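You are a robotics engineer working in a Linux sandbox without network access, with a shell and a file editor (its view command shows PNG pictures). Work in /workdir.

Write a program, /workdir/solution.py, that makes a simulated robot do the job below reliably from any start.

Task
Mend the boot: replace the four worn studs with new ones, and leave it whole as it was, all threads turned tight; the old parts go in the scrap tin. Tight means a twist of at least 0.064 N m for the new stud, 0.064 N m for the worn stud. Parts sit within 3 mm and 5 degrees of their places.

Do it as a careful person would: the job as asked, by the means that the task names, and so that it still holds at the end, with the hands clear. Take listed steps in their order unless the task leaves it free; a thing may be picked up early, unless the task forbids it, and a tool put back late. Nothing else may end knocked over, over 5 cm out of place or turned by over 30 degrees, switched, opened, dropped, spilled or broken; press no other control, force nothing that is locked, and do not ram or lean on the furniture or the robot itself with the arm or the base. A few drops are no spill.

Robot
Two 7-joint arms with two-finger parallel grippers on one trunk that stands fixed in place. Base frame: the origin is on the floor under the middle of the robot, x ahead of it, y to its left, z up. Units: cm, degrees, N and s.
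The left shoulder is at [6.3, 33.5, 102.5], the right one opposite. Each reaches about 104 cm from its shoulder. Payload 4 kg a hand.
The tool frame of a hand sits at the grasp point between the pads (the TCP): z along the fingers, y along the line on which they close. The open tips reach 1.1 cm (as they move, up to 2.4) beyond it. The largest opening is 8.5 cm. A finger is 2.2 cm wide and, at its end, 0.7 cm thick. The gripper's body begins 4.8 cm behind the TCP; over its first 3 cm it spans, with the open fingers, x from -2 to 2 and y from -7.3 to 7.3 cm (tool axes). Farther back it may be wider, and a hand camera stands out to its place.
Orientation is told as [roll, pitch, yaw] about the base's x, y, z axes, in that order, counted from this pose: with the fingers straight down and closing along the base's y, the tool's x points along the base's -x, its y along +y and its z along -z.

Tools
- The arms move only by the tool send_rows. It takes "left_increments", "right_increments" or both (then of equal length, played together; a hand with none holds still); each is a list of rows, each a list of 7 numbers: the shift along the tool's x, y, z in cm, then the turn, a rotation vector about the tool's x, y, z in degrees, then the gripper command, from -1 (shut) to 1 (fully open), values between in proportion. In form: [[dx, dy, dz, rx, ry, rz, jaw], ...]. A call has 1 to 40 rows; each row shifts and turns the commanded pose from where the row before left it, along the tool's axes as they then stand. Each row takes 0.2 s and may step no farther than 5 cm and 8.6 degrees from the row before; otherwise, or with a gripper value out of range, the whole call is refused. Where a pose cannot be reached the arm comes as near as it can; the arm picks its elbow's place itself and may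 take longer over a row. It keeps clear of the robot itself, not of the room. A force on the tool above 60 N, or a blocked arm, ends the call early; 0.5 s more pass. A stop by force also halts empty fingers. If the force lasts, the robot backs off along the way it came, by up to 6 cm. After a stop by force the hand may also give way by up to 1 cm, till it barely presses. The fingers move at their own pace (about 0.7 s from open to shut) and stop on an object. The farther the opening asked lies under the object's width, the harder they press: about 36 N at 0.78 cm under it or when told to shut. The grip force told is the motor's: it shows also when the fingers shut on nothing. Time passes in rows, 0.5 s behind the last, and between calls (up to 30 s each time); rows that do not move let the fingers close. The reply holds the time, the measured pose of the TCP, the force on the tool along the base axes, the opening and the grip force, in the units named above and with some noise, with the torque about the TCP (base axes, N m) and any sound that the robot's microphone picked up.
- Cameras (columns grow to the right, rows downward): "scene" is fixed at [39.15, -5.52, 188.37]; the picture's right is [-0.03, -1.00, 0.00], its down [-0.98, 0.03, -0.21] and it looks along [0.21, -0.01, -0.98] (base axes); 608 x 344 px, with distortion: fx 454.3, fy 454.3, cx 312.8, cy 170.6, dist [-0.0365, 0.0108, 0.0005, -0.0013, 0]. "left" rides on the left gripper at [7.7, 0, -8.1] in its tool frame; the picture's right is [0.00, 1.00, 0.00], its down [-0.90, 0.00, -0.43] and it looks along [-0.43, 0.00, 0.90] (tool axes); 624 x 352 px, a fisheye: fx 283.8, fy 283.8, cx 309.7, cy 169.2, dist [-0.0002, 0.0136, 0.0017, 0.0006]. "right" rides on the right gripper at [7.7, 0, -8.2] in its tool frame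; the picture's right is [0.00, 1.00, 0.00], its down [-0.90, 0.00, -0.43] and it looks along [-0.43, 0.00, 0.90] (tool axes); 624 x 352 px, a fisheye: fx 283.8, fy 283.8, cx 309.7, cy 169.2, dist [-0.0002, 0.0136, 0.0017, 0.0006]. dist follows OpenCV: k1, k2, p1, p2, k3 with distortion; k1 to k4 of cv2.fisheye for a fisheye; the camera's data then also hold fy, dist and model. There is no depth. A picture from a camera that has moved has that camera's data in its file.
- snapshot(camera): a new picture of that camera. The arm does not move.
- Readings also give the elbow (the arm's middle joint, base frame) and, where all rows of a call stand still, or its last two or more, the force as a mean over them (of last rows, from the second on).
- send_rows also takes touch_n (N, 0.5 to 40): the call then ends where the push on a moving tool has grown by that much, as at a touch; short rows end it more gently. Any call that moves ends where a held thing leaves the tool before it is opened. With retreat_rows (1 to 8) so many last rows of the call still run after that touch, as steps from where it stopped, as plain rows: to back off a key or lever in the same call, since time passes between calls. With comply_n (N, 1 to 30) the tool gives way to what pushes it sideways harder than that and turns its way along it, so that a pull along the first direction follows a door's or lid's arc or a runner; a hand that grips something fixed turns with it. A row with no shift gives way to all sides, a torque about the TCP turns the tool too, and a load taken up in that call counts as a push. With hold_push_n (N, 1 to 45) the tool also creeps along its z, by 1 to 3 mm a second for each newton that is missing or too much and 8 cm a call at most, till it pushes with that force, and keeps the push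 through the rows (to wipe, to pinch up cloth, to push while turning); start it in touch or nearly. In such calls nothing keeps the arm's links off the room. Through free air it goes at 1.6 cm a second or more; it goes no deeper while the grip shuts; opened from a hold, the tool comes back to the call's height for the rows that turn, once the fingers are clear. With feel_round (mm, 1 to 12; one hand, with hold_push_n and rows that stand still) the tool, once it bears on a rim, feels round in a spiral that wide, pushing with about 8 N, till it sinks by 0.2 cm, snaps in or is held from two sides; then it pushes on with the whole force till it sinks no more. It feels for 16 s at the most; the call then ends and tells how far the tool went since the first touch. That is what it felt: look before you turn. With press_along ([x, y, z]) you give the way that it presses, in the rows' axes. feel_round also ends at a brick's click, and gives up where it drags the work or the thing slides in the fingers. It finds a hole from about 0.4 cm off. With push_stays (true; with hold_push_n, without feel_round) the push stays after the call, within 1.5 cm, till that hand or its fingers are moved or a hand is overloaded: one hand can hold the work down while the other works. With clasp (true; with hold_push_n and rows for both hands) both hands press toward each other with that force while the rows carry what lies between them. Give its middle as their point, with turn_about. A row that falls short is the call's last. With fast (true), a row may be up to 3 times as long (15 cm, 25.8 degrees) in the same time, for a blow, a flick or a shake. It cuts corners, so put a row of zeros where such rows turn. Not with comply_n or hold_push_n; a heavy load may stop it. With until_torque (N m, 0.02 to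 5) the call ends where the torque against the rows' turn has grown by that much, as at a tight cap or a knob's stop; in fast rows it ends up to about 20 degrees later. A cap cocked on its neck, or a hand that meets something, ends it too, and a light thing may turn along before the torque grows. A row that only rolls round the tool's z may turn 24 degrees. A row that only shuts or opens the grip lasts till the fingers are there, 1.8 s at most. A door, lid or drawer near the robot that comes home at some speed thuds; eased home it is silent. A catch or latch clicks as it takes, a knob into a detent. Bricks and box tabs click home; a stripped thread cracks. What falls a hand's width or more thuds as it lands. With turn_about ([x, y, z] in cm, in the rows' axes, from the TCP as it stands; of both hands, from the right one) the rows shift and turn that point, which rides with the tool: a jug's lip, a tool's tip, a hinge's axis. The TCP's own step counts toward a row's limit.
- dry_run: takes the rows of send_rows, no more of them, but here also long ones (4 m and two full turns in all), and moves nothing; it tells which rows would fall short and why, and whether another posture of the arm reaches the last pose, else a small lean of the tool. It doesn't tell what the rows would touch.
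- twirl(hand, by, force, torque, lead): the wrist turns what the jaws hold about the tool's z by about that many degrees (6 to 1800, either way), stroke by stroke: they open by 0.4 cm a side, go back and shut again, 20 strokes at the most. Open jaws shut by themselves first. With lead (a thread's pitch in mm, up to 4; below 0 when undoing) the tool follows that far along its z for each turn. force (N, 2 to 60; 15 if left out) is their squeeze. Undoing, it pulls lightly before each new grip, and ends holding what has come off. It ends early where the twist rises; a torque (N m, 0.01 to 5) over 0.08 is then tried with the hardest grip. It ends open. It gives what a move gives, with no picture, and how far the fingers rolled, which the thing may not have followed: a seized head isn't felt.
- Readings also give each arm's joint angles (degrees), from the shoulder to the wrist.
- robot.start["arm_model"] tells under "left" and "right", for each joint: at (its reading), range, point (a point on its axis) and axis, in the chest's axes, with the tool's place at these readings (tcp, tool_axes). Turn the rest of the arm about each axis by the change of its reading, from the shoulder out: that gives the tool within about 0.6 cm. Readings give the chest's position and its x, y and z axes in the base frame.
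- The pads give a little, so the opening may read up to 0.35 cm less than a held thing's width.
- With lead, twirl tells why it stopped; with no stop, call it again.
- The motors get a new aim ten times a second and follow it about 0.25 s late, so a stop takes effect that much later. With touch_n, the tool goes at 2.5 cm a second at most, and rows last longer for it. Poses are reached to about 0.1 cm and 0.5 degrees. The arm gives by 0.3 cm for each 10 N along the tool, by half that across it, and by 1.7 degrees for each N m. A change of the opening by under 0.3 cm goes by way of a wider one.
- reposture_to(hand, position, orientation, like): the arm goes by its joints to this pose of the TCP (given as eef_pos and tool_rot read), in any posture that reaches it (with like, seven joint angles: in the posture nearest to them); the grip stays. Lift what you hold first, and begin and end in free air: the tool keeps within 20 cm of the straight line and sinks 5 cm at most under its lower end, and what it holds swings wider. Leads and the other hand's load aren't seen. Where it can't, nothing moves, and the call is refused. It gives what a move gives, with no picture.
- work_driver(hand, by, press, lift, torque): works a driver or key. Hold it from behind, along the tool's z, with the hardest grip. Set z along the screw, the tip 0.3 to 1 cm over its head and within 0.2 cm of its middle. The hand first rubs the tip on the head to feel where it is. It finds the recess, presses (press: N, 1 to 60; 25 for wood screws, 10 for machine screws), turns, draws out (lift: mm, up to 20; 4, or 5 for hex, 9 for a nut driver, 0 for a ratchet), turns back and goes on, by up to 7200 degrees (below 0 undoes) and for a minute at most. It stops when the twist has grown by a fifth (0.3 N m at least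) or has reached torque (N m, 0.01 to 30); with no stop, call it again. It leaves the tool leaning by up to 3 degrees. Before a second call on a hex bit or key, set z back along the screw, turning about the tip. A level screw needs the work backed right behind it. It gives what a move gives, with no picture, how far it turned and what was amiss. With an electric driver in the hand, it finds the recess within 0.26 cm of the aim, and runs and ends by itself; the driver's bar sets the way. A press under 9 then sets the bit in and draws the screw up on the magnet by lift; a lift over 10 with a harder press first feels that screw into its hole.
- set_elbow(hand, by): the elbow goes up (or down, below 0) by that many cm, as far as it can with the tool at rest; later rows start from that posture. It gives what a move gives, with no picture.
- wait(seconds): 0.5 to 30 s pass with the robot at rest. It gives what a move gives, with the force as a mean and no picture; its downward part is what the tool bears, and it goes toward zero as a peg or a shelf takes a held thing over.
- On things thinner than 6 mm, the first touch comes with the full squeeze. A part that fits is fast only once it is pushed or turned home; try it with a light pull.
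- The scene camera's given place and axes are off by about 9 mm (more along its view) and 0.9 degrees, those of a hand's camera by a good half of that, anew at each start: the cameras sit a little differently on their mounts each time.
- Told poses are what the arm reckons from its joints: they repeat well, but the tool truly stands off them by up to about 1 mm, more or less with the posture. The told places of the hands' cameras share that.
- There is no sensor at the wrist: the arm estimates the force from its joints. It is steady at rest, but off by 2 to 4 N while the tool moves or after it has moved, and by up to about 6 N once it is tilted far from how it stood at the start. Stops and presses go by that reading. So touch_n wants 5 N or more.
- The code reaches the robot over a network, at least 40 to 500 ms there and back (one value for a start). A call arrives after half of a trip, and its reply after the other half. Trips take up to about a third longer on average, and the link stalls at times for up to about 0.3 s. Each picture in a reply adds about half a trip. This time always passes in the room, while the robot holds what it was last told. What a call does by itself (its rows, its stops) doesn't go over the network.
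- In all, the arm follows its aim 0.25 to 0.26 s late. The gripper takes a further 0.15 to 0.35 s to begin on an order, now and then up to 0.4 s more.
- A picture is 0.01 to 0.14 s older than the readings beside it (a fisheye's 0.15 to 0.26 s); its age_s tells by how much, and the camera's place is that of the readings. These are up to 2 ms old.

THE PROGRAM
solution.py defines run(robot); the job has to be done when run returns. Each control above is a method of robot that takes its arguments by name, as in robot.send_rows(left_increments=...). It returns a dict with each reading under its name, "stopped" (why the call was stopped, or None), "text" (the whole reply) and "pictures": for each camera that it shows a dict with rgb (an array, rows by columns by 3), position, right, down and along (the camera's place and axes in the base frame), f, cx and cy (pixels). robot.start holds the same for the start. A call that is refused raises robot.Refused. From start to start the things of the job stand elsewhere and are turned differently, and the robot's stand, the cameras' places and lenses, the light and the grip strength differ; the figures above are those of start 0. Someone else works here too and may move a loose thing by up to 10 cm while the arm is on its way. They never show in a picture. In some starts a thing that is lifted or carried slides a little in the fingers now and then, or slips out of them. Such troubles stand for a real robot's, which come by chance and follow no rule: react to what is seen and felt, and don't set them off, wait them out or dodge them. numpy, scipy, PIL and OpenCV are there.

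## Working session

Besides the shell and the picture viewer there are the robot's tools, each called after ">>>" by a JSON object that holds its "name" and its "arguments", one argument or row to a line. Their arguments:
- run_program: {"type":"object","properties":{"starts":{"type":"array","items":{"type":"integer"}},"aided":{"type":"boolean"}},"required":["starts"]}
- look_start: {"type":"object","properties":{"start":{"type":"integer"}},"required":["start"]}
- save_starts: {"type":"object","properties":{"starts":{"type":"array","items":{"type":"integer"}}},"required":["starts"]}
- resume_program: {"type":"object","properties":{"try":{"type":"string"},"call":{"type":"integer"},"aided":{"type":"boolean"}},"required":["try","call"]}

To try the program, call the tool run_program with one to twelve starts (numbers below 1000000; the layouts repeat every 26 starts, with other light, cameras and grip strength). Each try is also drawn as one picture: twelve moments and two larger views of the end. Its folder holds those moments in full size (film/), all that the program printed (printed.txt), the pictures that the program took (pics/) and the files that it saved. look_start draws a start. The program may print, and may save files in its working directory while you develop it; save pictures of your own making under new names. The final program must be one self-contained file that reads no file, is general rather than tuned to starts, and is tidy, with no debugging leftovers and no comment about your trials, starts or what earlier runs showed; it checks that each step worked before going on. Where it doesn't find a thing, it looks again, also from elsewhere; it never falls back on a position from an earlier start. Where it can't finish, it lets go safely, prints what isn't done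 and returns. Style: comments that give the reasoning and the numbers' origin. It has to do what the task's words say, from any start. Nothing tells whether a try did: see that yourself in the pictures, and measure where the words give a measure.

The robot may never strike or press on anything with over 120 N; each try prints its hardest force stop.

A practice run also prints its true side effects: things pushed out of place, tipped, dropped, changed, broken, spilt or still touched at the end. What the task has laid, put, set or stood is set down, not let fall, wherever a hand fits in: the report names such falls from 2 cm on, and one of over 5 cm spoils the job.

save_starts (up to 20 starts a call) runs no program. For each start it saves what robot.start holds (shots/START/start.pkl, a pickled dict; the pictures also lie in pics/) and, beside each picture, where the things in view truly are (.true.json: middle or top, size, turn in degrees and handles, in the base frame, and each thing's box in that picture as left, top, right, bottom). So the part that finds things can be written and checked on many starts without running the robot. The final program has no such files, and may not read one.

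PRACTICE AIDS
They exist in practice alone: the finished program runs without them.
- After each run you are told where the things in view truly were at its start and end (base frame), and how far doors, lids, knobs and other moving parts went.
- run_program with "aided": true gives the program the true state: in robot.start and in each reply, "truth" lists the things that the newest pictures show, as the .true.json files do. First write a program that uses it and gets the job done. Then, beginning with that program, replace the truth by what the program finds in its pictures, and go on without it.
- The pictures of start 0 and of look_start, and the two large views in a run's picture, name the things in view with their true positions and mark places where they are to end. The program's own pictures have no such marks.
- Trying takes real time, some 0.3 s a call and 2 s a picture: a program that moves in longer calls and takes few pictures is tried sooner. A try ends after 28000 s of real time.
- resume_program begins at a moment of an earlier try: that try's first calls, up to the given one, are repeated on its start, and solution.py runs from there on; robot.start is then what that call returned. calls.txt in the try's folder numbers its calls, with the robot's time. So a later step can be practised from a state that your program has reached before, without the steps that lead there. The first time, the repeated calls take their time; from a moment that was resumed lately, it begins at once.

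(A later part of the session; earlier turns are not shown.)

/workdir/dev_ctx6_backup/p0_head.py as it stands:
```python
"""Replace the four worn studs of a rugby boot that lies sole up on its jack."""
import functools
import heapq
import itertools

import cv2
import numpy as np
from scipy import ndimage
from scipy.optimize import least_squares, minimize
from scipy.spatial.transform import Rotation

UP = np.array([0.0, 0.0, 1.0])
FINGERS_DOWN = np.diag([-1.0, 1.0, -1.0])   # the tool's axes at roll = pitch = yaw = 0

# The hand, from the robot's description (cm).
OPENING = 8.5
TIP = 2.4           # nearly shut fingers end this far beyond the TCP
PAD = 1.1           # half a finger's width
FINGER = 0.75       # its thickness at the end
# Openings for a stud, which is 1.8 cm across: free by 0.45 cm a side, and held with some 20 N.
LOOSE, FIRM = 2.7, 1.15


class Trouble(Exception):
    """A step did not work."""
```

```bash
cd /workdir; cat dev/p0_head.py dev/p1_geo.py dev/p2_arm.py
```

```text
"""Replace the four worn studs of a rugby boot that lies sole up on its jack."""
import contextlib
import dataclasses
import functools
import heapq
import itertools

import cv2
import numpy as np
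from scipy import ndimage
from scipy.optimize import least_squares, minimize
from scipy.spatial.transform import Rotation

UP = np.array([0.0, 0.0, 1.0])
FINGERS_DOWN = np.diag([-1.0, 1.0, -1.0])   # the tool's axes at roll = pitch = yaw = 0

# The hand, from the robot's description (cm).
OPENING = 8.5
TIP = 2.4           # nearly shut fingers end this far beyond the TCP
PAD = 1.1           # half a finger's width
FINGER = 0.75       # its thickness at the end
CAMERA = np.array([7.7, 0.0, -10.5])    # its place from between the fingertips, in tool axes
# Openings for a stud, which is 1.8 cm across: free by 0.45 cm a side, and held with some 20 N.
LOOSE, FIRM = 2.7, 1.15
WIDE = 3.5          # free of it lengthwise too


class Trouble(Exception):
    """A step did not work."""


# ---------------------------------------------------------------- geometry

def unit(v):
    return v / (np.linalg.norm(v) + 1e-12)


def flat(v):
    return np.array([v[0], v[1], 0.0])


def turn(axis, degrees):
    return Rotation.from_rotvec(unit(np.asarray(axis, float)) * np.radians(degrees)).as_matrix()


def heading(degrees):
    return np.array([np.cos(np.radians(degrees)), np.sin(np.radians(degrees)), 0.0])


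def bearing(v):
    return np.degrees(np.arctan2(v[1], v[0]))


def wrap(degrees):
    return (degrees + 180) % 360 - 180


def angle_between(a, b):
    return np.degrees(np.arctan2(np.linalg.norm(np.cross(a, b)), a @ b))


def swing(a, b):
    """The least turn that takes direction a to direction b."""
    return turn(np.cross(a, b), angle_between(a, b))


def tool_axes(yaw, lean=0.0, sideways=0.0):
    """Fingers down, the camera on the side opposite to heading(yaw); the wrist leans toward that heading."""
    return Rotation.from_euler("xyz", [sideways, lean, yaw], degrees=True).as_matrix() @ FINGERS_DOWN


def yaw_of(axes):
    return bearing(-(swing(axes[:, 2], -UP) @ axes[:, 0]))


class View:
    """A picture with its lens and its place in the base frame."""

    def __init__(self, picture):
        self.rgb = picture["rgb"].astype(np.float32)
        self.focal = np.array([picture["f"], picture.get("fy", picture["f"])])
        self.middle = np.array([picture["cx"], picture["cy"]])
        self.dist = np.array(picture.get("dist", np.zeros(5)), float)
        self.fisheye = picture.get("model") == "fisheye"
        told = np.column_stack([picture["right"], picture["down"], picture["along"]])
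        self.told_axes = Rotation.from_matrix(told).as_matrix()
        self.told_place = np.array(picture["position"], float)
        self.correct(np.zeros(6))
        self.hidden = np.zeros(self.rgb.shape[:2], np.uint8)

    def correct(self, mount):
        """Apply the error of the camera's mount: a shift (cm) and a turn (rad) in the camera's own axes."""
        self.place = self.told_place + self.told_axes @ mount[:3]
        self.axes = self.told_axes @ Rotation.from_rotvec(mount[3:]).as_matrix()
        return self

    def pixels(self, points):
        q = (np.asarray(points, float) - self.place) @ self.axes
        k = self.dist
        if self.fisheye:
            r = np.hypot(q[..., 0], q[..., 1]) + 1e-9
            a = np.arctan2(r, q[..., 2])
            a2 = a * a
            xy = q[..., :2] * (a * (1 + a2 * (k[0] + a2 * (k[1] + a2 * (k[2] + a2 * k[3])))) / r)[..., None]
        else:
            depth = np.maximum(q[..., 2], 1e-3)
            x, y = q[..., 0] / depth, q[..., 1] / depth
            r2 = np.minimum(x * x + y * y, 1.5)
            g = 1 + r2 * (k[0] + r2 * (k[1] + r2 * k[4]))
            xy = np.stack([x * g + 2 * k[2] * x * y + k[3] * (r2 + 2 * x * x),
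                           y * g + k[2] * (r2 + 2 * y * y) + 2 * k[3] * x * y], -1)
        return xy * self.focal + self.middle

    def rays(self, pixels):
        pixels = np.asarray(pixels, float)
        xy = ((pixels - self.middle) / self.focal).reshape(-1, 1, 2)
        if self.fisheye:
            xy = cv2.fisheye.undistortPoints(xy, np.eye(3), self.dist[:4])
        else:
            xy = cv2.undistortPoints(xy, np.eye(3), self.dist)
        rays = np.column_stack([xy[:, 0], np.ones(len(xy))]) @ self.axes.T
        rays /= np.linalg.norm(rays, axis=1, keepdims=True)
        return rays.reshape(pixels.shape[:-1] + (3,))

    def on_level(self, pixels, z):
        rays = self.rays(pixels)
        return self.place + rays * ((z - self.place[2]) / np.minimum(rays[..., 2:], -1e-3))

    def scale(self, point):
        """Pixels for each cm at that point."""
        return self.focal[0] / np.linalg.norm(point - self.place)

    def inside(self, pixels, margin=0):
        rows, columns = self.rgb.shape[:2]
        u, v = pixels[..., 0], pixels[..., 1]
        within = (u >= margin) & (u < columns - margin) & (v >= margin) & (v < rows - margin)
        # The fisheye's image circle ends a little over 1.1 focal lengths from the middle.
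        return within & (np.linalg.norm(pixels - self.middle, axis=-1) < 1.08 * self.focal[0] - margin)

    def shows(self, pixels, margin=0):
        """Whether these pixels show the room, not the rim of the picture or the camera's own hand."""
        within = self.inside(pixels, margin + 1)
        u, v = np.moveaxis(np.where(within[..., None], np.round(pixels), 0).astype(int), -1, 0)
        return within & (self.hidden[v, u] == 0)

    def taken_by(self, tip, tool, width):
        """Note the hand's pose and blank out its fingers."""
        self.tip, self.tool = tip, tool
        # The fingers draw back as they open, along an arc.
        end = tip - tool[:, 2] * 1.3 * (max(width - 1.5, 0) / 7) ** 2
        self.hidden[:] = 0
        for side in (-1, 1):
            # Half width in x, reach outward and distance from the end, of the pad and of the links behind it.
            for parts in (((1.2, 0.85, -0.1), (1.2, 1.3, 3.8)), ((1.6, 3.2, 3.3), (2.1, 5.0, 8.0))):
                corners = [end + tool @ [sx * x, side * (width / 2 + y), -back]
                           for x, out, back in parts for sx in (-1, 1) for y in (-0.08, out)]
                cv2.fillConvexPoly(self.hidden, cv2.convexHull(np.round(self.pixels(corners)).astype(np.int32)), 1)
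        body = [tip + tool @ [x, y, -back] for x in (-2.1, 2.1) for y in (-4, 4) for back in (7.0, 9.0)]
        cv2.fillConvexPoly(self.hidden, cv2.convexHull(np.round(self.pixels(body)).astype(np.int32)), 1)
        return self




# ---------------------------------------------------------------- one arm

class Arm:
    """Moves one hand. Places are those of the middle between the fingertips."""

    def __init__(self, robot, hand):
        self.robot, self.hand = robot, hand
        self.side = 1 if hand == "right" else -1
        self.reading = robot.start
        self.mount = np.zeros(6)
        self.seats = None       # where this arm's own camera and joints put the four seats
        model = robot.start["arm_model"][hand]
        joints = np.array(model["point"])
        chest = np.array(robot.start["chest position"]), np.array(robot.start["chest axes"])
        self.shoulder = chest[0] + np.append(joints[0, :2], joints[1, 2]) @ chest[1]
        self.upper_arm = np.linalg.norm(joints[3] - joints[1])
        self.forearm = np.linalg.norm(joints[5] - joints[3])
        self.hand_length = np.linalg.norm(model["tcp"] - joints[5]) + TIP
        # 1.3 cm short of full stretch the elbow is still bent by some 20 degrees and the arm tracks well.
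        self.reach = self.upper_arm + self.forearm - 1.3
        self.opening = OPENING
        self.take_aim()

    def read(self, name):
        return self.reading[f"{self.hand}_{name}"]

    @property
    def axes(self):
        return Rotation.from_euler("xyz", self.read("tool_rot"), degrees=True).as_matrix() @ FINGERS_DOWN

    @property
    def tip(self):
        return np.array(self.read("eef_pos")) + TIP * self.axes[:, 2]

    @property
    def width(self):
        return self.read("gripper_width")

    def take_aim(self):
        """Rows add to the commanded pose, which is not told: at rest it is taken to be the measured one."""
        self.aim = self.tip, self.axes

    def call(self, control, **arguments):
        self.reading = getattr(self.robot, control)(**arguments)
        return self.reading["stopped"]

    # -- what the arm can reach

    def joints_for(self, tip, axes):
        """Joint angles for that pose with the elbow straight up, and how far the wrist is from the shoulder."""
        to_wrist = tip - self.hand_length * axes[:, 2] - self.shoulder
        far = np.linalg.norm(to_wrist)
        a, b, c = self.upper_arm, self.forearm, min(far, self.upper_arm + self.forearm - 0.01)
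        lift = np.degrees(np.arccos(np.clip((a * a + c * c - b * b) / (2 * a * c), -1, 1)))
        bend = np.degrees(np.arccos(np.clip((c * c - a * a - b * b) / (2 * a * b), -1, 1)))
        slope = angle_between(UP, to_wrist) - lift
        hinge = heading(bearing(to_wrist) + 90)
        forearm = turn(hinge, slope + bend) @ UP
        wrist_hinge = unit(np.cross(forearm, axes[:, 2]))
        twist = np.degrees(np.arctan2(np.cross(hinge, wrist_hinge) @ forearm, hinge @ wrist_hinge))
        roll = np.degrees(np.arctan2(np.cross(-wrist_hinge, axes[:, 1]) @ axes[:, 2], -wrist_hinge @ axes[:, 1]))
        return np.array([self.side * bearing(to_wrist), slope, 0.0, bend, -self.side * twist,
                         angle_between(forearm, axes[:, 2]), -self.side * roll]), far

    def reaches(self, tip, axes):
        q, far = self.joints_for(tip, axes)
        return far <= self.reach + 0.01 and q[3] < 138 and abs(q[4]) < 100 and 20 < q[5] < 113 and abs(q[6]) < 155

    def leaned_to_reach(self, tip, axes):
        """These axes, with the wrist leaned toward the shoulder as far as the arm needs to get there."""
        hinge = np.cross(tip - self.shoulder, UP)
        for _ in range(60):
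            short = np.linalg.norm(tip - self.hand_length * axes[:, 2] - self.shoulder) - self.reach
            if short < 0.005:
                break
            axes = turn(hinge, min(2.0, np.degrees(short / self.hand_length))) @ axes
        return axes

    def facing(self, tip, roll=0.0):
        """The yaw that leaves the last joint at this reading; at 0 the camera is on the far side."""
        return bearing(tip - self.shoulder) + 180 + self.side * roll

    def unwound(self, tip, axes, near=0.0):
        """The yaw of a pose, counted so that going from one to another never crosses the last joint's stop."""
        roll = near + wrap(self.side * (yaw_of(axes) - self.facing(tip)) - near)
        return self.facing(tip, roll)

    # -- moving

    def send(self, poses, opening=None, rest=0, **options):
        """One row for each pose, and `rest` rows that stand still. Returns why the arm stopped early, or None."""
        if opening is not None:
            self.opening = opening
        jaw = float(np.clip(2 * self.opening / OPENING - 1, -1, 1))
        poses = list(poses)
        poses += [poses[-1] if poses else self.aim] * rest
        for first in range(0, len(poses), 40):
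            rows = []
            for tip, axes in poses[first:first + 40]:
                old_tip, old_axes = self.aim
                shift = old_axes.T @ (tip - TIP * axes[:, 2] - old_tip + TIP * old_axes[:, 2])
                spin = Rotation.from_matrix(old_axes.T @ axes).as_rotvec(degrees=True)
                rows.append([round(float(v), 5) for v in (*shift, *spin, jaw)])
                self.aim = tip, axes
            stopped = self.call("send_rows", **{f"{self.hand}_increments": rows}, **options)
            if stopped:
                self.take_aim()
                return stopped
        return None

    def line(self, tip, axes, step=4.0, start=None):
        """Poses along a straight line, the yaw and the lean changing evenly, each of them within reach."""
        tip0, axes0 = start or self.aim
        yaw0 = self.unwound(tip0, axes0, 0.0 if start else self.read("joint angles")[6])
        yaw1 = self.unwound(tip, axes)
        # A row may turn 8.6 degrees and shift the TCP 5 cm.
        count = max(1, np.linalg.norm(tip - tip0) / step,
                    np.hypot(yaw1 - yaw0, angle_between(axes0[:, 2], axes[:, 2])) / 8.0)
        while True:
            poses = []
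            for t in np.linspace(0, 1, int(np.ceil(count)) + 1)[1:]:
                along = unit((1 - t) * axes0[:, 2] + t * axes[:, 2])
                at = (1 - t) * tip0 + t * tip
                poses.append((at, self.leaned_to_reach(at, swing(-UP, along) @ tool_axes(yaw0 + t * (yaw1 - yaw0)))))
            chain = [axes0] + [a for _, a in poses]
            if all(Rotation.from_matrix(a.T @ b).magnitude() < np.radians(8.5) for a, b in zip(chain, chain[1:])):
                return poses
            if count > 400:
                raise Trouble(f"the {self.hand} arm finds no smooth way")
            count = count * 1.15 + 0.5

    def through(self, poses, step=4.0, start=None):
        """Straight lines from one of these poses to the next."""
        rows = []
        for tip, axes in poses:
            rows += self.line(tip, axes, step, rows[-1] if rows else start)
        return rows

    def follow(self, poses, opening=None, rest=0, gently=False):
        """Go through these poses; gently is for the last centimetres, where something may be in the way."""
        # The force reading wanders by up to 6 N. At 1.5 cm/s a stop comes some 12 N late.
        guard = {"touch_n": 12} if gently else {}
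        stopped = self.send(self.through(poses, 0.3 if gently else 4.0), opening, rest, **guard)
        if stopped or np.linalg.norm(self.tip - poses[-1][0]) > 0.8:
            self.take_aim()
            raise Trouble(f"the {self.hand} hand did not get there ({stopped or 'out of reach'})")
        if rest:
            self.trim()

    def go(self, tip, axes, opening=None, rest=0, gently=False):
        self.follow([(tip, axes)], opening, rest, gently)

    def trim(self):
        """At rest and touching nothing: the commanded pose creeps, so draw the aim toward the measured pose.

        Only halfway, since the joints stick and a single pose is itself off by up to 0.1 cm.
        """
        tip, axes = self.aim
        error = Rotation.from_matrix(self.axes @ axes.T).as_rotvec()
        self.aim = (tip + self.tip) / 2, Rotation.from_rotvec(error / 2).as_matrix() @ axes

    def settle(self, tip, axes, opening=None, gently=False):
        """Go there, and take out what the pose that is then measured is off by."""
        self.go(tip, axes, opening, 2, gently)
        for _ in range(3):
            if np.linalg.norm(self.tip - tip) < 0.06 and Rotation.from_matrix(self.axes.T @ axes).magnitude() < 0.01:
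                break
            self.send([(tip, axes)], rest=2)
            self.trim()

    def grip(self, opening):
        return self.send([], opening, rest=1)

    def reposture(self, tip, axes):
        """Go there by the joints and end with the elbow up."""
        angles = Rotation.from_matrix(axes @ FINGERS_DOWN).as_euler("xyz", degrees=True)
        stopped = self.call("reposture_to", hand=self.hand, position=(tip - TIP * axes[:, 2]).tolist(),
                            orientation=angles.tolist(), like=self.joints_for(tip, axes)[0].tolist())
        self.take_aim()
        return stopped

    def raise_elbow(self):
        """The elbow wanders sideways while the wrist rolls to and fro; all plans reckon with it being up."""
        if abs(self.read("joint angles")[2]) > 40:
            self.call("set_elbow", hand=self.hand, by=30)
            self.take_aim()

    def look(self):
        view = View(self.robot.snapshot(camera=self.hand)["pictures"][self.hand]).correct(self.mount)
        return view.taken_by(self.tip, self.axes, self.width)
```

```bash
cd /workdir; cat dev/p3_see.py dev/p4_stud.py
```

```text
# ---------------------------------------------------------------- seeing the boot

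RING = np.array([heading(a) for a in range(0, 360, 10)])
# Outlines as (radius, height over the seat): a worn stud, and the brass rim of an empty socket.
WORN = [(0.85, 0.0), (0.85, 0.8), (0.7, 1.07)]
SOCKET = [(0.47, 0.0)]


def warmth(rgb):
    """About -0.3 on the blue sole, 0 on grey and steel, +0.25 on brown, brass and wood, whatever the light."""
    return (rgb[..., 0] - rgb[..., 2]) / (rgb.sum(-1) + 20)


def is_blue(rgb):
    return (warmth(rgb) < -0.14) & (rgb[..., 2] > 1.18 * rgb[..., 1])


def is_bluish(rgb):
    """Also the sole where it glares."""
    return warmth(rgb) < -0.06


def is_green(rgb):
    return rgb[..., 1] - np.maximum(rgb[..., 0], rgb[..., 2]) > 0.09 * (rgb.sum(-1) + 20)


def is_wood(rgb):
    return (warmth(rgb) > 0.13) & (rgb[..., 0] > rgb[..., 1]) & (rgb[..., 1] > 0.62 * rgb[..., 0])


def is_brown(rgb):
    return (warmth(rgb) > 0.1) & (rgb[..., 0] > 1.15 * rgb[..., 1])


def soles_in(view, level):
    """The middles of the blue patches that are large enough to be the sole or a good part of it."""
    count, labels, stats, middles = cv2.connectedComponentsWithStats(is_blue(view.rgb).astype(np.uint8))
    found = []
    for i in np.flatnonzero(stats[1:, 4] > 300) + 1:
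        rows, columns = np.nonzero(labels == i)
        points = view.on_level(np.column_stack([columns, rows])[::5], level)
        area = cv2.contourArea(cv2.convexHull(points[:, :2].astype(np.float32)))
        # The whole sole covers some 250 square cm.
        if 70 < area < 450:
            found.append((abs(area - 250), points.mean(0)))
    return found


def outline_middle(view, seat, profile):
    """The middle (u, v) and the mean radius of the patch that a turned shape covers in the picture."""
    uv = view.pixels(np.vstack([RING * r + z * UP for r, z in profile]) + seat)
    x, y = uv[cv2.convexHull(uv.astype(np.float32), returnPoints=False)[:, 0]].T
    x1, y1 = np.roll(x, -1), np.roll(y, -1)
    cross = x * y1 - x1 * y
    return np.array([(x + x1) @ cross / (3 * cross.sum()), (y + y1) @ cross / (3 * cross.sum()),
                     np.sqrt(abs(cross.sum()) / 2 / np.pi)])


def brown_spots(view):
    """Middle and mean radius of each brown or brass patch that has blue all round it."""
    warm = warmth(view.rgb)
    count, labels, stats, _ = cv2.connectedComponentsWithStats((warm > 0).astype(np.uint8))
    spots = []
    for i in np.flatnonzero((stats[:, 4] > 30) & (stats[:, 4] < 3000)):
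        patch = ndimage.binary_fill_holes(labels == i).astype(np.uint8)
        near, core = cv2.dilate(patch, np.ones((7, 7))), cv2.erode(patch, np.ones((3, 3)))
        round_it, brown = warm[cv2.dilate(patch, np.ones((11, 11))) > near], np.percentile(warm[patch > 0], 65)
        if np.mean(round_it < -0.08) < 0.97 or brown < 0.08:
            continue
        share = (warm - np.median(round_it)) / (brown - np.median(round_it))
        m = cv2.moments(np.maximum(np.clip((share - 0.4) / 0.2, 0, 1) * near, core).astype(np.float32))
        spot = np.array([m["m10"] / m["m00"], m["m01"] / m["m00"], np.sqrt(m["m00"] / np.pi)])
        if view.inside(spot[:2], spot[2] + 4):
            spots.append(spot)
    return spots


def seats_in(view, level, profile):
    """The seats, at this height, of all things with that outline which the picture shows on the sole."""
    seats = []
    for spot in brown_spots(view):
        seat = view.on_level(spot[:2], level)
        for _ in range(3):
            due = outline_middle(view, seat, profile)
            seat = seat + view.on_level(spot[:2], level) - view.on_level(due[:2], level)
        if 0.72 < spot[2] / due[2] < 1.3:
            seats.append(seat)
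    return seats


def calibrate(views, seats):
    """Fit the camera's mount and the worn studs' seats to pictures from several poses.

    Returns the mount, the seats and the mean miss in pixels.
    """
    sightings = []
    for view in views:
        spots = brown_spots(view)
        for i, seat in enumerate(seats):
            due = outline_middle(view, seat, WORN)
            sightings += [(view, i, spot) for spot in spots
                          if np.linalg.norm(spot[:2] - due[:2]) < 2.4 * view.scale(seat) and 0.7 < spot[2] / due[2] < 1.3]

    def moved(x):
        return seats + np.column_stack([x[7:].reshape(-1, 2), np.full(len(seats), x[6])])

    def misses(x):
        at = moved(x)
        seen = [outline_middle(view.correct(x[:6]), at[i], WORN)[:2] - spot[:2] for view, i, spot in sightings]
        # The mount is off by about 0.5 cm and 0.01 rad, against 0.25 px of noise in a spot's middle.
        return np.concatenate(seen + [x[:3] * 0.5, x[3:6] * 25, x[6:] * 0.02])

    fit = least_squares(misses, np.zeros(7 + 2 * len(seats)), loss="soft_l1", f_scale=0.5,
                        x_scale=[1] * 3 + [0.05] * 3 + [1] * (1 + 2 * len(seats)))
    enough = min(sum(i == k for _, i, _ in sightings) for k in range(len(seats))) >= 3
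    return fit.x[:6], moved(fit.x), np.abs(fit.fun[:2 * len(sightings)]).mean() if enough else np.inf


def sample(view, points):
    """The colours that the picture shows at a grid of points, and where it shows them at all."""
    pixels = view.pixels(points).astype(np.float32)
    rgb = cv2.remap(view.rgb, pixels[..., 0], pixels[..., 1], cv2.INTER_LINEAR, borderMode=cv2.BORDER_REPLICATE)
    return rgb, view.shows(pixels)


def boot_follows(before, after, seat):
    """The share of the hand's lift between two pictures by which the sole beside the stud came along."""
    toward, sideways = unit(flat(before.tool[:, 0])), unit(flat(before.tool[:, 1]))
    x, y = np.meshgrid(np.arange(0.85, 2.4, 0.04), np.arange(-1.6, 1.6, 0.04))
    points = seat - 0.15 * UP + x[..., None] * toward + y[..., None] * sideways
    was, shown = sample(before, points)
    shown &= is_blue(was)

    def detail(rgb):
        return (cv2.GaussianBlur(rgb, (0, 0), 1) - cv2.GaussianBlur(rgb, (0, 0), 7))[shown]

    shares = np.linspace(-0.3, 1.3, 17)
    changes = [np.abs(detail(sample(after, points + k * (after.tip - before.tip))[0]) - detail(was)).sum() for k in shares]
    return shares[np.argmin(changes)]




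# ---------------------------------------------------------------- seeing a new stud

# A new stud as (radius, height over the foot of its stem): stem, fluted collar, cone, blunt end.
NEW = [(0.0, 0.0), (0.25, 0.0), (0.25, 0.6), (0.88, 0.6), (0.88, 1.47), (0.82, 1.47), (0.51, 2.6), (0.0, 2.6)]
COLLAR = 1.05       # the middle of the collar, where the pads take it: a stud's place is that of this point
# The tilts at which it can rest: on its stem, on stem and collar, on its side, on its blunt end.
UPRIGHT, SLANTED, LYING, HEADSTAND = 0.0, 36.0, 105.0, 180.0
DOUBT = 0.5         # a stud's true pose leaves 0.05 to 0.4 of its pictures unexplained, edges and stains mostly more


@functools.cache
def rest_height(tilt):
    """How high the collar's middle is over a surface that the stud touches at this tilt."""
    return max((COLLAR - z) * np.cos(np.radians(tilt)) + r * abs(np.sin(np.radians(tilt))) for r, z in NEW)


def pointing(toward, tilt):
    return turn(heading(toward + 90), tilt) @ UP


class Patch:
    """The pixels round a stud, and how well a stud in a given pose accounts for them.

    Bright steel shows whatever it mirrors, so only its shape is taken as known: each face gets
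    a brightness that changes freely round the axis, fitted together with the background.
    """

    def __init__(self, view, place, reach):
        self.view = view
        # About 10 samples to a centimetre are enough, however near the camera is.
        self.pitch = max(1.0, view.scale(place) / 14)
        half = int(reach * view.scale(place) / self.pitch) + 1
        self.size, centre = 2 * half + 1, view.pixels(place)

        def grid(steps):
            return (centre + self.pitch * np.stack(np.meshgrid(steps, steps), -1)).astype(np.float32)

        self.rays = view.rays(grid((np.arange(2 * self.size) - 0.5) / 2 - half)).reshape(-1, 3).astype(np.float32)
        pixels = grid(np.arange(-half, half + 1))
        self.used = view.shows(pixels) & (np.linalg.norm(pixels - centre, axis=-1) <= half * self.pitch)
        # The weakest colour channel: steel is bright in it, the blue sole and the wood are not.
        tone = (16 * np.sqrt(view.rgb.min(-1))).clip(0, 255).astype(np.uint8)
        # A median over 4 cm takes the stud out and leaves long edges in.
        behind = cv2.medianBlur(tone, 2 * int(2 * view.scale(place)) + 1)
        self.seen, self.behind = (cv2.remap(picture.astype(np.float32) / 16, pixels, None, cv2.INTER_LINEAR)[self.used]
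                                  for picture in (tone, behind))
        x, y = ((pixels[self.used] - centre) / (half * self.pitch)).T
        self.ground = np.column_stack([x * 0 + 1, x, y, x * x, x * y, y * y])
        self.plain = self.left_over(self.seen - self.behind, self.ground)

    @staticmethod
    def left_over(seen, basis):
        normal = basis.T @ basis + np.diag([1e-6] * 6 + [0.3] * (basis.shape[1] - 6))
        return seen - basis @ np.linalg.solve(normal, basis.T @ seen)

    def faces(self, middle, axis):
        """Cast the rays: which of them meet the stud, on which face, and where in the stud's own axes."""
        toward = self.view.place - middle
        across = unit(np.cross(axis, toward) + 1e-6)
        frame = np.column_stack([np.cross(across, axis), across, axis])
        o, d = toward @ frame + COLLAR * UP, self.rays @ frame
        near = np.flatnonzero((d @ (o - 1.3 * UP)) ** 2 > (o - 1.3 * UP) @ (o - 1.3 * UP) - 1.45 ** 2)
        d = d[near]
        nearest, face = np.full(len(d), 1e3), np.full(len(d), -1)
        dd, od = d[:, 0] ** 2 + d[:, 1] ** 2, o[0] * d[:, 0]
        for i, ((r0, z0), (r1, z1)) in enumerate(zip(NEW, NEW[1:])):
            if z1 == z0:
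                t = (z0 - o[2]) / (d[:, 2] + 1e-9)
                hit = o[0] ** 2 + 2 * od * t + dd * t * t < max(r0, r1) ** 2
            else:
                slope = (r1 - r0) / (z1 - z0)
                r = r0 + slope * (o[2] - z0)
                a, b, c = dd - (slope * d[:, 2]) ** 2, od - r * slope * d[:, 2], o[0] ** 2 - r * r
                t = (-b - np.sqrt(np.abs(b * b - a * c))) / (a + 1e-12)
                hit = (b * b > a * c) & (np.abs(o[2] + t * d[:, 2] - (z0 + z1) / 2) < (z1 - z0) / 2)
            hit &= t < nearest
            nearest[hit], face[hit] = t[hit], i
        hit = face >= 0
        return near[hit], face[hit], o + d[hit] * nearest[hit, None]

    def layers(self, middle, axis):
        """One picture for each part of the stud that may have a brightness of its own; the first is its whole outline."""
        rays, face, at = self.faces(middle, axis)
        round_axis = np.degrees(np.arctan2(at[:, 1], at[:, 0]))

        def bands(marks):
            return [np.interp(round_axis, marks, one, period=360) for one in np.eye(len(marks))]

        cone, collar, end = (face == 4) | (face == 5), face == 3, face == 6
        shades = [face >= 0, cone * (at[:, 2] - 2), end, end * at[:, 0], end * at[:, 1], face == 2, face < 2]
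        shades += [cone * s for s in bands([-150, -100, -65, -40, -20, 0, 20, 40, 65, 100, 150])]
        shades += [collar * s for s in bands([-80, -50, -25, 0, 25, 50, 80])]
        fine = np.zeros((len(self.rays), len(shades)), np.float32)
        fine[rays] = np.stack(shades, -1)
        coarse = cv2.resize(fine.reshape(2 * self.size, 2 * self.size, -1), None, fx=0.5, fy=0.5, interpolation=cv2.INTER_AREA)
        return cv2.GaussianBlur(coarse, (5, 5), 0.7 / self.pitch)

    def misfit(self, middle, axis):
        """What is left of the pixels after the best shading of a stud in this pose."""
        layers = self.layers(middle, axis)[self.used]
        behind = self.behind - layers[:, 0] * (self.behind - np.median(self.behind))
        return self.left_over(self.seen - behind, np.hstack([self.ground, layers]))

    def accounted(self, middle, axis, shifts):
        """How much a stud in this pose accounts for after each of these shifts: all at once, by correlation."""
        layers = self.layers(middle, axis)
        flat_layers = layers.reshape(-1, layers.shape[-1]).astype(float)
        lower = np.linalg.cholesky(flat_layers.T @ flat_layers + 0.3 * np.eye(layers.shape[-1]))
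        odd = np.zeros(self.used.shape, np.float32)
        odd[self.used] = self.plain
        sums = np.stack([cv2.filter2D(odd, -1, layer, borderType=cv2.BORDER_CONSTANT) for layer in cv2.split(layers)])
        energy = np.sum(np.linalg.solve(lower, sums.reshape(len(sums), -1)) ** 2, axis=0).reshape(odd.shape)
        moved = (self.view.pixels(middle + shifts) - self.view.pixels(middle)) / self.pitch + self.size // 2
        return ndimage.map_coordinates(energy, moved.T[::-1], order=1)


def descend(misses, x, steps, rounds=8):
    """Gauss-Newton with slopes taken over whole steps, since a drawn outline moves pixel by pixel."""
    x, steps = np.array(x, float), np.diag(steps)
    now = misses(x)
    for _ in range(rounds):
        slopes = np.column_stack([(misses(x + s) - misses(x - s)) / 2 for s in steps])
        move = np.clip(np.linalg.lstsq(slopes, -now, rcond=None)[0], -4, 4) @ steps
        tried = [(misses(x + k * move), k) for k in (0.5, 1, 2)]
        best, k = min(tried, key=lambda t: t[0] @ t[0])
        if best @ best > 0.998 * (now @ now):
            break
        x, now = x + k * move, best
    return x, now @ now


class Stud:
    """A loose stud: the middle of its collar, the heading and tilt of its cone, and the level that it rests on."""

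    def __init__(self, place, level, toward=0.0, tilt=UPRIGHT, doubt=0.0, worn=False):
        self.middle = flat(place) + (level + rest_height(tilt)) * UP
        self.level, self.toward, self.tilt, self.doubt, self.worn = level, toward, tilt, doubt, worn

    def agrees_with(self, other):
        return (self.tilt == other.tilt and np.linalg.norm(self.middle - other.middle) < 0.6
                and (self.tilt in (UPRIGHT, HEADSTAND) or abs(wrap(self.toward - other.toward)) < 12))


def examine(views, place, level):
    """The pose of the new stud that these views show within 1.6 cm of this place.

    Its doubt is the share of the pictures that the pose leaves unexplained.
    """
    place = flat(place) + (level + 1.2) * UP
    views = [view for view in views if view.shows(view.pixels(place), 8)]
    if not views:
        raise Trouble("the stud is out of sight")

    def pose(x):
        return np.array([x[0], x[1], level + rest_height(x[3])]), pointing(x[2], x[3])

    # First every resting pose is tried at every place.
    patches = [Patch(view, place, 3.2) for view in views]
    shifts = np.array([[x, y, 0] for x in range(-16, 17) for y in range(-16, 17) if np.hypot(x, y) <= 16]) / 10
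    guesses = []
    for tilt, headings in ((UPRIGHT, 1), (SLANTED, 12), (LYING, 18), (HEADSTAND, 1)):
        for toward in np.arange(headings) * 360 / headings:
            shares = sum(patch.accounted(*pose([*place[:2], toward, tilt]), shifts) for patch in patches)
            guesses.append((shares.max(), np.array([*(place + shifts[shares.argmax()])[:2], toward, tilt])))
    guesses = [x for _, x in sorted(guesses, key=lambda guess: -guess[0])]

    # Then the best few, and the best of each tilt, are fitted closely.
    middle, axis = pose(guesses[0])
    patches = [Patch(view, middle + 0.25 * axis, 2.2) for view in views]
    fits = []
    for rank, x in enumerate(guesses):
        if rank < 3 or x[3] != HEADSTAND and all(x[3] != fit[3] for _, fit in fits):
            free = 2 if x[3] in (UPRIGHT, HEADSTAND) else 3
            fitted, left = descend(lambda y: np.concatenate([patch.misfit(*pose([*y, *x[free:]])) for patch in patches]),
                                   x[:free], [0.06, 0.06, 5][:free])
            fits.append((left / sum(patch.plain @ patch.plain for patch in patches), np.array([*fitted, *x[free:]])))
    doubt, best = min(fits, key=lambda fit: fit[0])
    stud = Stud(best, level, best[2], best[3], doubt)
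    stud.fits = fits  #dbg
    return stud
```

```bash
cd /workdir; cat dev/p5_bench.py
```

```text
# ---------------------------------------------------------------- the bench and what the hand must keep clear of

# Measured on the kit (cm). The boot's own axes start between the four seats, at their height:
# u points to the toe, v to the side where the leaflet stands.
SEAT_LEVEL = 90.7                   # a first guess only; the pictures correct it
JACK = 15.7                         # the seats' height over the bench
SEATS = np.array([[-2.8, -2.7, 0], [-2.8, 2.9, 0], [2.8, -2.6, 0], [2.8, 2.4, 0]])      # middle pair, toe pair
# The boot as a row of posts: u, radius, and how far it hangs down under the seats.
BOOT = [(6.3, 4.2, 4.6), (3, 4.9, 5.5), (0, 5.1, 6.5), (-3, 5.1, 8), (-5.5, 4.9, 10), (-8, 4.6, 15.7),
        (-10, 4.4, 15.7), (-12, 4.2, 15.7), (-14.3, 4.2, 15.7), (-16.6, 4.1, 15.7)]
TIN, TIN_RIM, TIN_FLOOR = 12.0, 2.8, 0.4
BLOCK, BLOCK_TOP = 10.4, 1.8
JACK_FOOT = 1.2                     # the thickness of the plate on which the jack stands
BOSS = 0.55                         # the seats stand this far proud of the sole
SOLE = [-18, -12, 2, 8], [0.75, BOSS, BOSS, 1.1]    # which falls away to heel and toe: u, and depth under the seats
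BLOB = 1.4                          # the height at which a loose stud shows most
FAINT = 0.9                         # studs stand out by 1.5 to 3, stains and glare by less than this
TRAVEL = 5.0                        # fingertips this far over the seats carry a stud clear of those on the heel


class Solid:
    """A box with rounded corners that may lean along its own y; without length and width it is a round post."""

    def __init__(self, middle, low, high, radius=0.0, half=(0.0, 0.0), yaw=0.0, slope=0.0):
        self.middle, self.low, self.high = np.array(middle, float), low, high
        self.radius, self.half, self.yaw, self.axes = radius, np.array(half), yaw, turn(UP, yaw)
        self.drift = slope * self.axes[:, 1]

    def beside(self, points):
        upright = points - self.middle - self.drift * (points[..., 2:] - self.low)
        q = np.abs(upright @ self.axes[:, :2]) - self.half
        return np.linalg.norm(np.maximum(q, 0), axis=-1) + np.minimum(q.max(-1), 0) - self.radius

    def gap(self, points):
        beside, over = self.beside(points), np.maximum(self.low - points[..., 2], points[..., 2] - self.high)
        return np.hypot(np.maximum(beside, 0), np.maximum(over, 0)) + np.minimum(np.maximum(beside, over), 0)

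    def shadow(self, eye, level):
        """Points whose hull is what the solid hides of that level from an eye above it."""
        rim = flat(self.middle) + (np.sign(RING) * [*self.half, 0] + RING * self.radius) @ self.axes.T
        rays = np.vstack([rim + z * UP + (z - self.low) * self.drift for z in (self.low, min(self.high, eye[2] - 2))]) - eye
        return eye + rays * (level - eye[2]) / rays[:, 2:]


def boot_axes(seats):
    """Put four seats in the order of SEATS. Returns them, the boot's axes and the worst miss (cm)."""
    fits = []
    for order in itertools.permutations(seats):
        seen = np.array(order) - np.mean(seats, axis=0)
        axes = turn(UP, np.degrees(np.arctan2(np.cross(SEATS, seen)[:, 2].sum(), (SEATS * seen).sum())))
        fits.append((np.array(order), axes, np.linalg.norm(SEATS @ axes.T - seen, axis=1).max()))
    return min(fits, key=lambda fit: fit[2])


class Bench:
    """What stands where. The boot's place at the start is the origin of it all."""

    CELL = 0.15

    def __init__(self, seats):
        self.seats, self.axes, _ = boot_axes(seats)
        self.origin, self.yaw = self.seats.mean(0), bearing(self.axes[:, 0])
        self.level = self.origin[2] - JACK
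        top = self.origin[2]
        # The model is good to some 0.3 cm and the boot has that much play on its jack: both are added.
        self.boot = [Solid(self.at(u, 0), top - hangs - 0.3, top + 0.3, radius + 0.5) for u, radius, hangs in BOOT]
        self.heel_studs = Solid(self.at(-15.9, 0), top, top + 2.3, 1.2, (0, 2), self.yaw)
        self.state = ["worn"] * 4       # of each seat: worn, empty, loose or tight
        self.jack = Solid(self.at(-6.9, 0), self.level, self.level + JACK_FOOT, 1.5, (12.1, 5.6), self.yaw)
        self.tin = self.block = self.leaflet = None
        self.things = []
        # The bench top from its left and front edges on, as far as a stud may have got.
        u, v = np.meshgrid(np.arange(-42, 48, self.CELL), np.arange(-17.4, 25, self.CELL))
        self.ground = self.at(0, 0) + u[..., None] * self.axes[:, 0] + v[..., None] * self.axes[:, 1]

    def at(self, u, v, height=0.0):
        return self.origin + self.axes @ [u, v, height - JACK]

    def uv(self, point):
        return ((point - self.origin) @ self.axes)[:2]

    def fitted(self):
        """The bosses on the sole, with the studs that are in them."""
        heights = {"empty": 0.0, "worn": 1.6, "loose": 2.3, "tight": 2.3}
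        return [self.heel_studs] + [Solid(seat, seat[2] - BOSS, seat[2] + heights[state], 1.2)
                                    for seat, state in zip(self.seats, self.state)]

    def on_boot(self, point):
        return point[2] > self.level + JACK / 2

    def levels_at(self, place):
        """The levels on which a blob at that place may rest; near a boss or the edge of the jack's plate there are two."""
        if self.on_boot(place):
            bosses = [seat[2] for seat in self.seats if np.linalg.norm(flat(place - seat)) < 1.5]
            return [self.origin[2] - np.interp(self.uv(place)[0], *SOLE)] + bosses
        level, beside = place[2] - BLOB, self.jack.beside(place)
        if level > self.level + 0.5 or beside > 0.8:
            return [level]
        return [level + JACK_FOOT] + [level] * bool(beside > -1.5)

    def map_of(self, view, height, behind=(), within=()):
        """The view laid on the ground plan at that height over the bench, and which cells it shows.

        Cells behind the first solids are left out and, if second ones are given, all that are not within those.
        """
        def covered_by(solids):
            cover = np.zeros(self.ground.shape[:2], np.uint8)
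            for solid in solids:
                cells = (solid.shadow(view.place, self.level + height) - self.ground[0, 0]) @ self.axes[:, :2] / self.CELL
                cv2.fillConvexPoly(cover, cv2.convexHull(np.round(cells).astype(np.int32)), 1)
            return cover > 0

        rgb, shown = sample(view, self.ground + height * UP)
        shown &= ~covered_by(behind) & (covered_by(within) if within else True)
        return rgb, cv2.erode(shown.astype(np.uint8), np.ones((5, 5))) > 0

    def patches(self, mask, least):
        """The places (x, y) of the cells of each patch of at least so many square cm, the largest first."""
        _, labels, stats, _ = cv2.connectedComponentsWithStats(mask.astype(np.uint8))
        large = [i for i in np.argsort(-stats[:, 4]) if i and stats[i, 4] * self.CELL ** 2 > least]
        return [self.ground[labels == i][:, :2].astype(np.float32) for i in large]

    def square_in(self, views, colour, side, height):
        """The square thing of this colour and size that the views show, or None."""
        maps = [(view, colour(rgb), shown) for view in views for rgb, shown in [self.map_of(view, height, self.boot)]]
        outlines = [cv2.minAreaRect(cells) for _, coloured, shown in maps
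                    for cells in self.patches(coloured & shown, 0.4 * side ** 2)]
        outlines = [(np.abs(np.array(sides) - side).max(), *middle, yaw) for middle, sides, yaw in outlines]
        if not outlines or min(outlines)[0] > 0.35 * side:
            return None

        def square(x, margin=0.0):
            return Solid([x[0], x[1], self.level], self.level, self.level + height, margin, [side / 2] * 2, x[2])

        # Its top must show the colour and rays that miss it must not; its walls may be in shade and count for neither.
        guess, top = np.array(min(outlines)[1:]), self.ground + height * UP
        near = square(guess).beside(top) < 3
        near[::2] = False
        plain, rays = np.vstack([top[near & shown & ~coloured] for _, coloured, shown in maps]), []
        for view, coloured, shown in maps:
            cells = top[near & shown & coloured]
            rays.append([cells + (cells - view.place) * down / (view.place[2] - self.level - height)
                         for down in (0, height / 2, height)])
        rays = np.concatenate(rays, axis=1)

        def misfit(x):
            wrong_by = np.append(-square(x).beside(plain), square(x).beside(rays).min(0))
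            return np.clip(0.5 + wrong_by / 0.4, 0, 1).sum()

        simplex = guess + np.vstack([np.zeros(3), np.diag([0.7, 0.7, 3])])
        fit = minimize(misfit, guess, method="Nelder-Mead", options={"initial_simplex": simplex, "xatol": 0.05, "fatol": 2})
        return square(fit.x, margin=0.2)

    def leaflet_in(self, views):
        """The leaflet, from the long front edge of the white patch behind the boot, or None."""
        maps = [self.map_of(view, 0.5, self.boot) for view in views]
        # Paper is some four times as bright as the bench; glare comes near that, but not in most views at once.
        white = sum(shown & (rgb.min(-1) > 2.1 * np.median(rgb[shown])) for rgb, shown in maps if shown.any())
        behind = (self.ground - self.origin) @ self.axes[:, 1] > 8
        paper = ((white > 0.6 * sum(shown for _, shown in maps)) & behind).astype(np.uint8)
        for cells in self.patches(cv2.morphologyEx(paper, cv2.MORPH_CLOSE, np.ones((7, 7))), 15):
            hull = np.pad(cv2.convexHull(cells)[:, 0], ((0, 0), (0, 1)))
            start, edge = max(zip(hull, np.roll(hull, -1, axis=0) - hull), key=lambda e: e[1] @ self.axes[:, 0])
            if edge @ self.axes[:, 0] > 8:
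                along, back = unit(edge), np.cross(UP, unit(edge))
                corner = start + along * ((hull - start) @ along)[(hull - start) @ back < 1.5].min()
                # It is 38 cm wide and 27 high and leans back by 0.4 cm for each cm.
                return Solid(corner + 20 * along + 7 * back, self.level, self.level + 27.5, 0.5, (20, 7), bearing(edge), 0.4)
        return None

    def small_things(self, views, behind):
        """Blobs of a stud's size that stand out from plain bench all round: (strength, warmth, place)."""
        points = self.ground + BLOB * UP
        radius = np.hypot(*np.mgrid[-20:21, -20:21]) * self.CELL
        disc, ring = (radius < 0.9).astype(np.float32), ((radius > 1.9) & (radius < 2.9)).astype(np.float32)
        sums = np.zeros((5,) + points.shape[:2])
        for view in views:
            rgb, shown = self.map_of(view, BLOB, behind)
            tone = (16 * np.sqrt(rgb)).astype(np.uint8)
            odd = np.abs(tone.astype(np.float32) - cv2.medianBlur(tone, 31)).mean(-1) / 16
            # A near view has more pixels to a stud, and less of it hidden.
            weight = (30 / np.linalg.norm(points - view.place, axis=-1)) ** 4
            layers = (odd, disc), (np.ones_like(odd), disc), (odd, ring), (np.ones_like(odd), ring), (odd * warmth(rgb), disc)
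            sums += [weight * cv2.filter2D(layer * shown, -1, shape / shape.sum()) for layer, shape in layers]
        strength = sums[0] / (sums[1] + 0.05) - 1.5 * sums[2] / (sums[3] + 0.01)
        peaks = (strength == ndimage.maximum_filter(strength, 15)) & (strength > 0.3)
        return list(zip(strength[peaks], sums[4][peaks] / sums[0][peaks], points[peaks]))

    def things_on(self, views, faces, colour, behind):
        """Patches of a stud's size on these level faces which in most views are not of their colour, or much darker."""
        def morphed(mask, how, size):
            disc = cv2.getStructuringElement(cv2.MORPH_ELLIPSE, [2 * int(size / 2 / self.CELL) + 1] * 2)
            return cv2.morphologyEx(mask.astype(np.uint8), how, disc) > 0

        level, odd, seen = faces[0].high + BLOB, 0, 0
        for view in views:
            rgb, shown = self.map_of(view, level - self.level, behind, faces)
            bright = rgb.sum(-1)
            plain = colour(rgb) & (bright > 0.5 * np.median(bright[shown] if shown.any() else bright))
            # Only holes and notches in the colour count; anything else may lie beyond the face's edge.
            shown &= morphed(plain, cv2.MORPH_CLOSE, 3.5)
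            odd, seen = odd + (shown & ~plain), seen + shown
        # The stitches round the sole and the holes in the block are narrower than a stud.
        found = self.patches(morphed(odd > 0.45 * seen, cv2.MORPH_OPEN, 0.9), 1.0)
        return [(2 * FAINT, 0.0, np.append(cells.mean(0), level)) for cells in found]

    def survey(self, views):
        """Find the tin, the block and all loose studs afresh."""
        self.tin = self.square_in(views, is_green, TIN, TIN_RIM) or self.tin
        self.block = self.square_in(views, is_wood, BLOCK, BLOCK_TOP) or self.block
        self.leaflet = self.leaflet or self.leaflet_in(views)
        boot = self.boot + self.fitted()
        self.things = self.small_things(views, boot + list(filter(None, (self.tin, self.block, self.leaflet))))
        # A stud that has slipped out of the fingers may also lie on the sole or on the block.
        sole = self.origin[2] - BOSS
        faces = [Solid(post.middle, sole, sole, post.radius - 0.5) for post in self.boot]
        self.things += self.things_on(views, faces, is_bluish, [s for s in self.fitted() if s.high > self.origin[2] + 1])
        if self.block:
            face = Solid(self.block.middle, self.block.high, self.block.high, 0.0, self.block.half, self.block.yaw)
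            self.things += self.things_on(views, [face], is_wood, boot)

    def worn_stud(self, views, place, level):
        """The loose worn stud near this place; its doubt is how far (cm) the views disagree.

        It is as high as it is wide, so however it lies the middle of its brown patch is all that is needed.
        """
        middles = []
        for view in views:
            rgb, shown = self.map_of(view, level + 0.8 - self.level)
            near = shown & (np.linalg.norm((self.ground - place)[..., :2], axis=-1) < 2.4)
            brown, bright = is_brown(rgb) & near, rgb.sum(-1)
            if brown.sum() > 0.6 * near.sum():
                # The block's wood is brown too, but lighter.
                brown &= bright < 0.7 * np.median(bright[near])
            middles += [cells.mean(0) for cells in self.patches(brown, 1.3)[:1]]
        if not middles:
            raise Trouble("no worn stud is there")
        return Stud(middles[-1], level, doubt=np.linalg.norm(middles[-1] - middles[0]) / 2, worn=True)

    def forget(self, place):
        self.things = [thing for thing in self.things if np.linalg.norm(flat(thing[2] - place)) > 1.5]

    def obstacles(self, but=None):
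        """All that stands on the bench, but for that stud and what it rests on. Of the tin only the walls count."""
        solids = list(filter(None, (*self.fitted(), self.jack, self.block, self.leaflet)))
        if not (but and self.on_boot(but.middle)):
            solids += self.boot
        for k in range(4 if self.tin else 0):
            yaw = self.tin.yaw + 90 * k
            solids.append(Solid(self.tin.middle + heading(yaw) * (TIN / 2 - 0.2), self.tin.low, self.tin.high,
                                0.4, (0, TIN / 2), yaw))
        # A stud that lies reaches 1.3 cm from its middle, one that stands is 2.6 cm high.
        solids += [Solid(place, place[2] - BLOB, place[2] - BLOB + 2.7, 1.2) for strength, _, place in self.things
                   if strength > FAINT and (but is None or np.linalg.norm(flat(place - but.middle)) > 1.5)]
        return [solid for solid in solids if but is None or solid.high > but.level + 0.4]


@functools.cache
def hand_points(opening):
    """Points all over the hand when it is open to take a stud: in tool axes, from between the fingertips."""
    # Boxes as ranges of x, of y and of the distance back from the tips, measured in pictures of the hand.
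    pad = opening / 2, opening / 2 + FINGER
    boxes = [((-PAD, PAD), pad, (0, 3.7)), ((-PAD, PAD), (-pad[1], -pad[0]), (0, 3.7)),
             ((-1.4, 1.4), (-4.5, 4.5), (3.7, 6)), ((-2, 2), (-5.8, 5.8), (6, 7.2)), ((-2, 2), (-6.7, 6.7), (7.2, 11)),
             ((-5.7, -3.3), (-2, 2), (10.4, 14)), ((4, 10.6), (-1.6, 1.6), (10.3, 13.5)), ((4, 8.7), (-4.6, 4.6), (16, 22))]
    points = []
    for box in boxes:
        step = 0.6 if box[2][0] == 0 else 1.3
        points += itertools.product(*(np.linspace(a, b, int(np.ceil((b - a) / step)) + 1) for a, b in box))
    for back in np.arange(12, 38, 2.0):
        points += list(RING[::2] * (4.0 if back < 15 else 5.2) + back * UP)
    return np.array(points) * [1, 1, -1]


def clearance(poses, solids, opening=LOOSE):
    """The least gap between the hand, in any of these poses, and the solids; gaps over 2 cm count as 2."""
    points = np.vstack([tip + hand_points(opening) @ axes.T for tip, axes in poses])
    return min(solid.gap(points[points[:, 2] < solid.high + 2]).min(initial=2.0) for solid in solids)


def forearm_clearance(arm, tip, axes, solids):
    """The same for the forearm, 11 cm thick, at its lowest: on the line from the wrist to the shoulder."""
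    wrist = tip - arm.hand_length * axes[:, 2]
    points = wrist + np.outer(np.arange(0, 30, 3), unit(arm.shoulder - wrist))
    return min(solid.gap(points).min() for solid in solids) - 5.5
```

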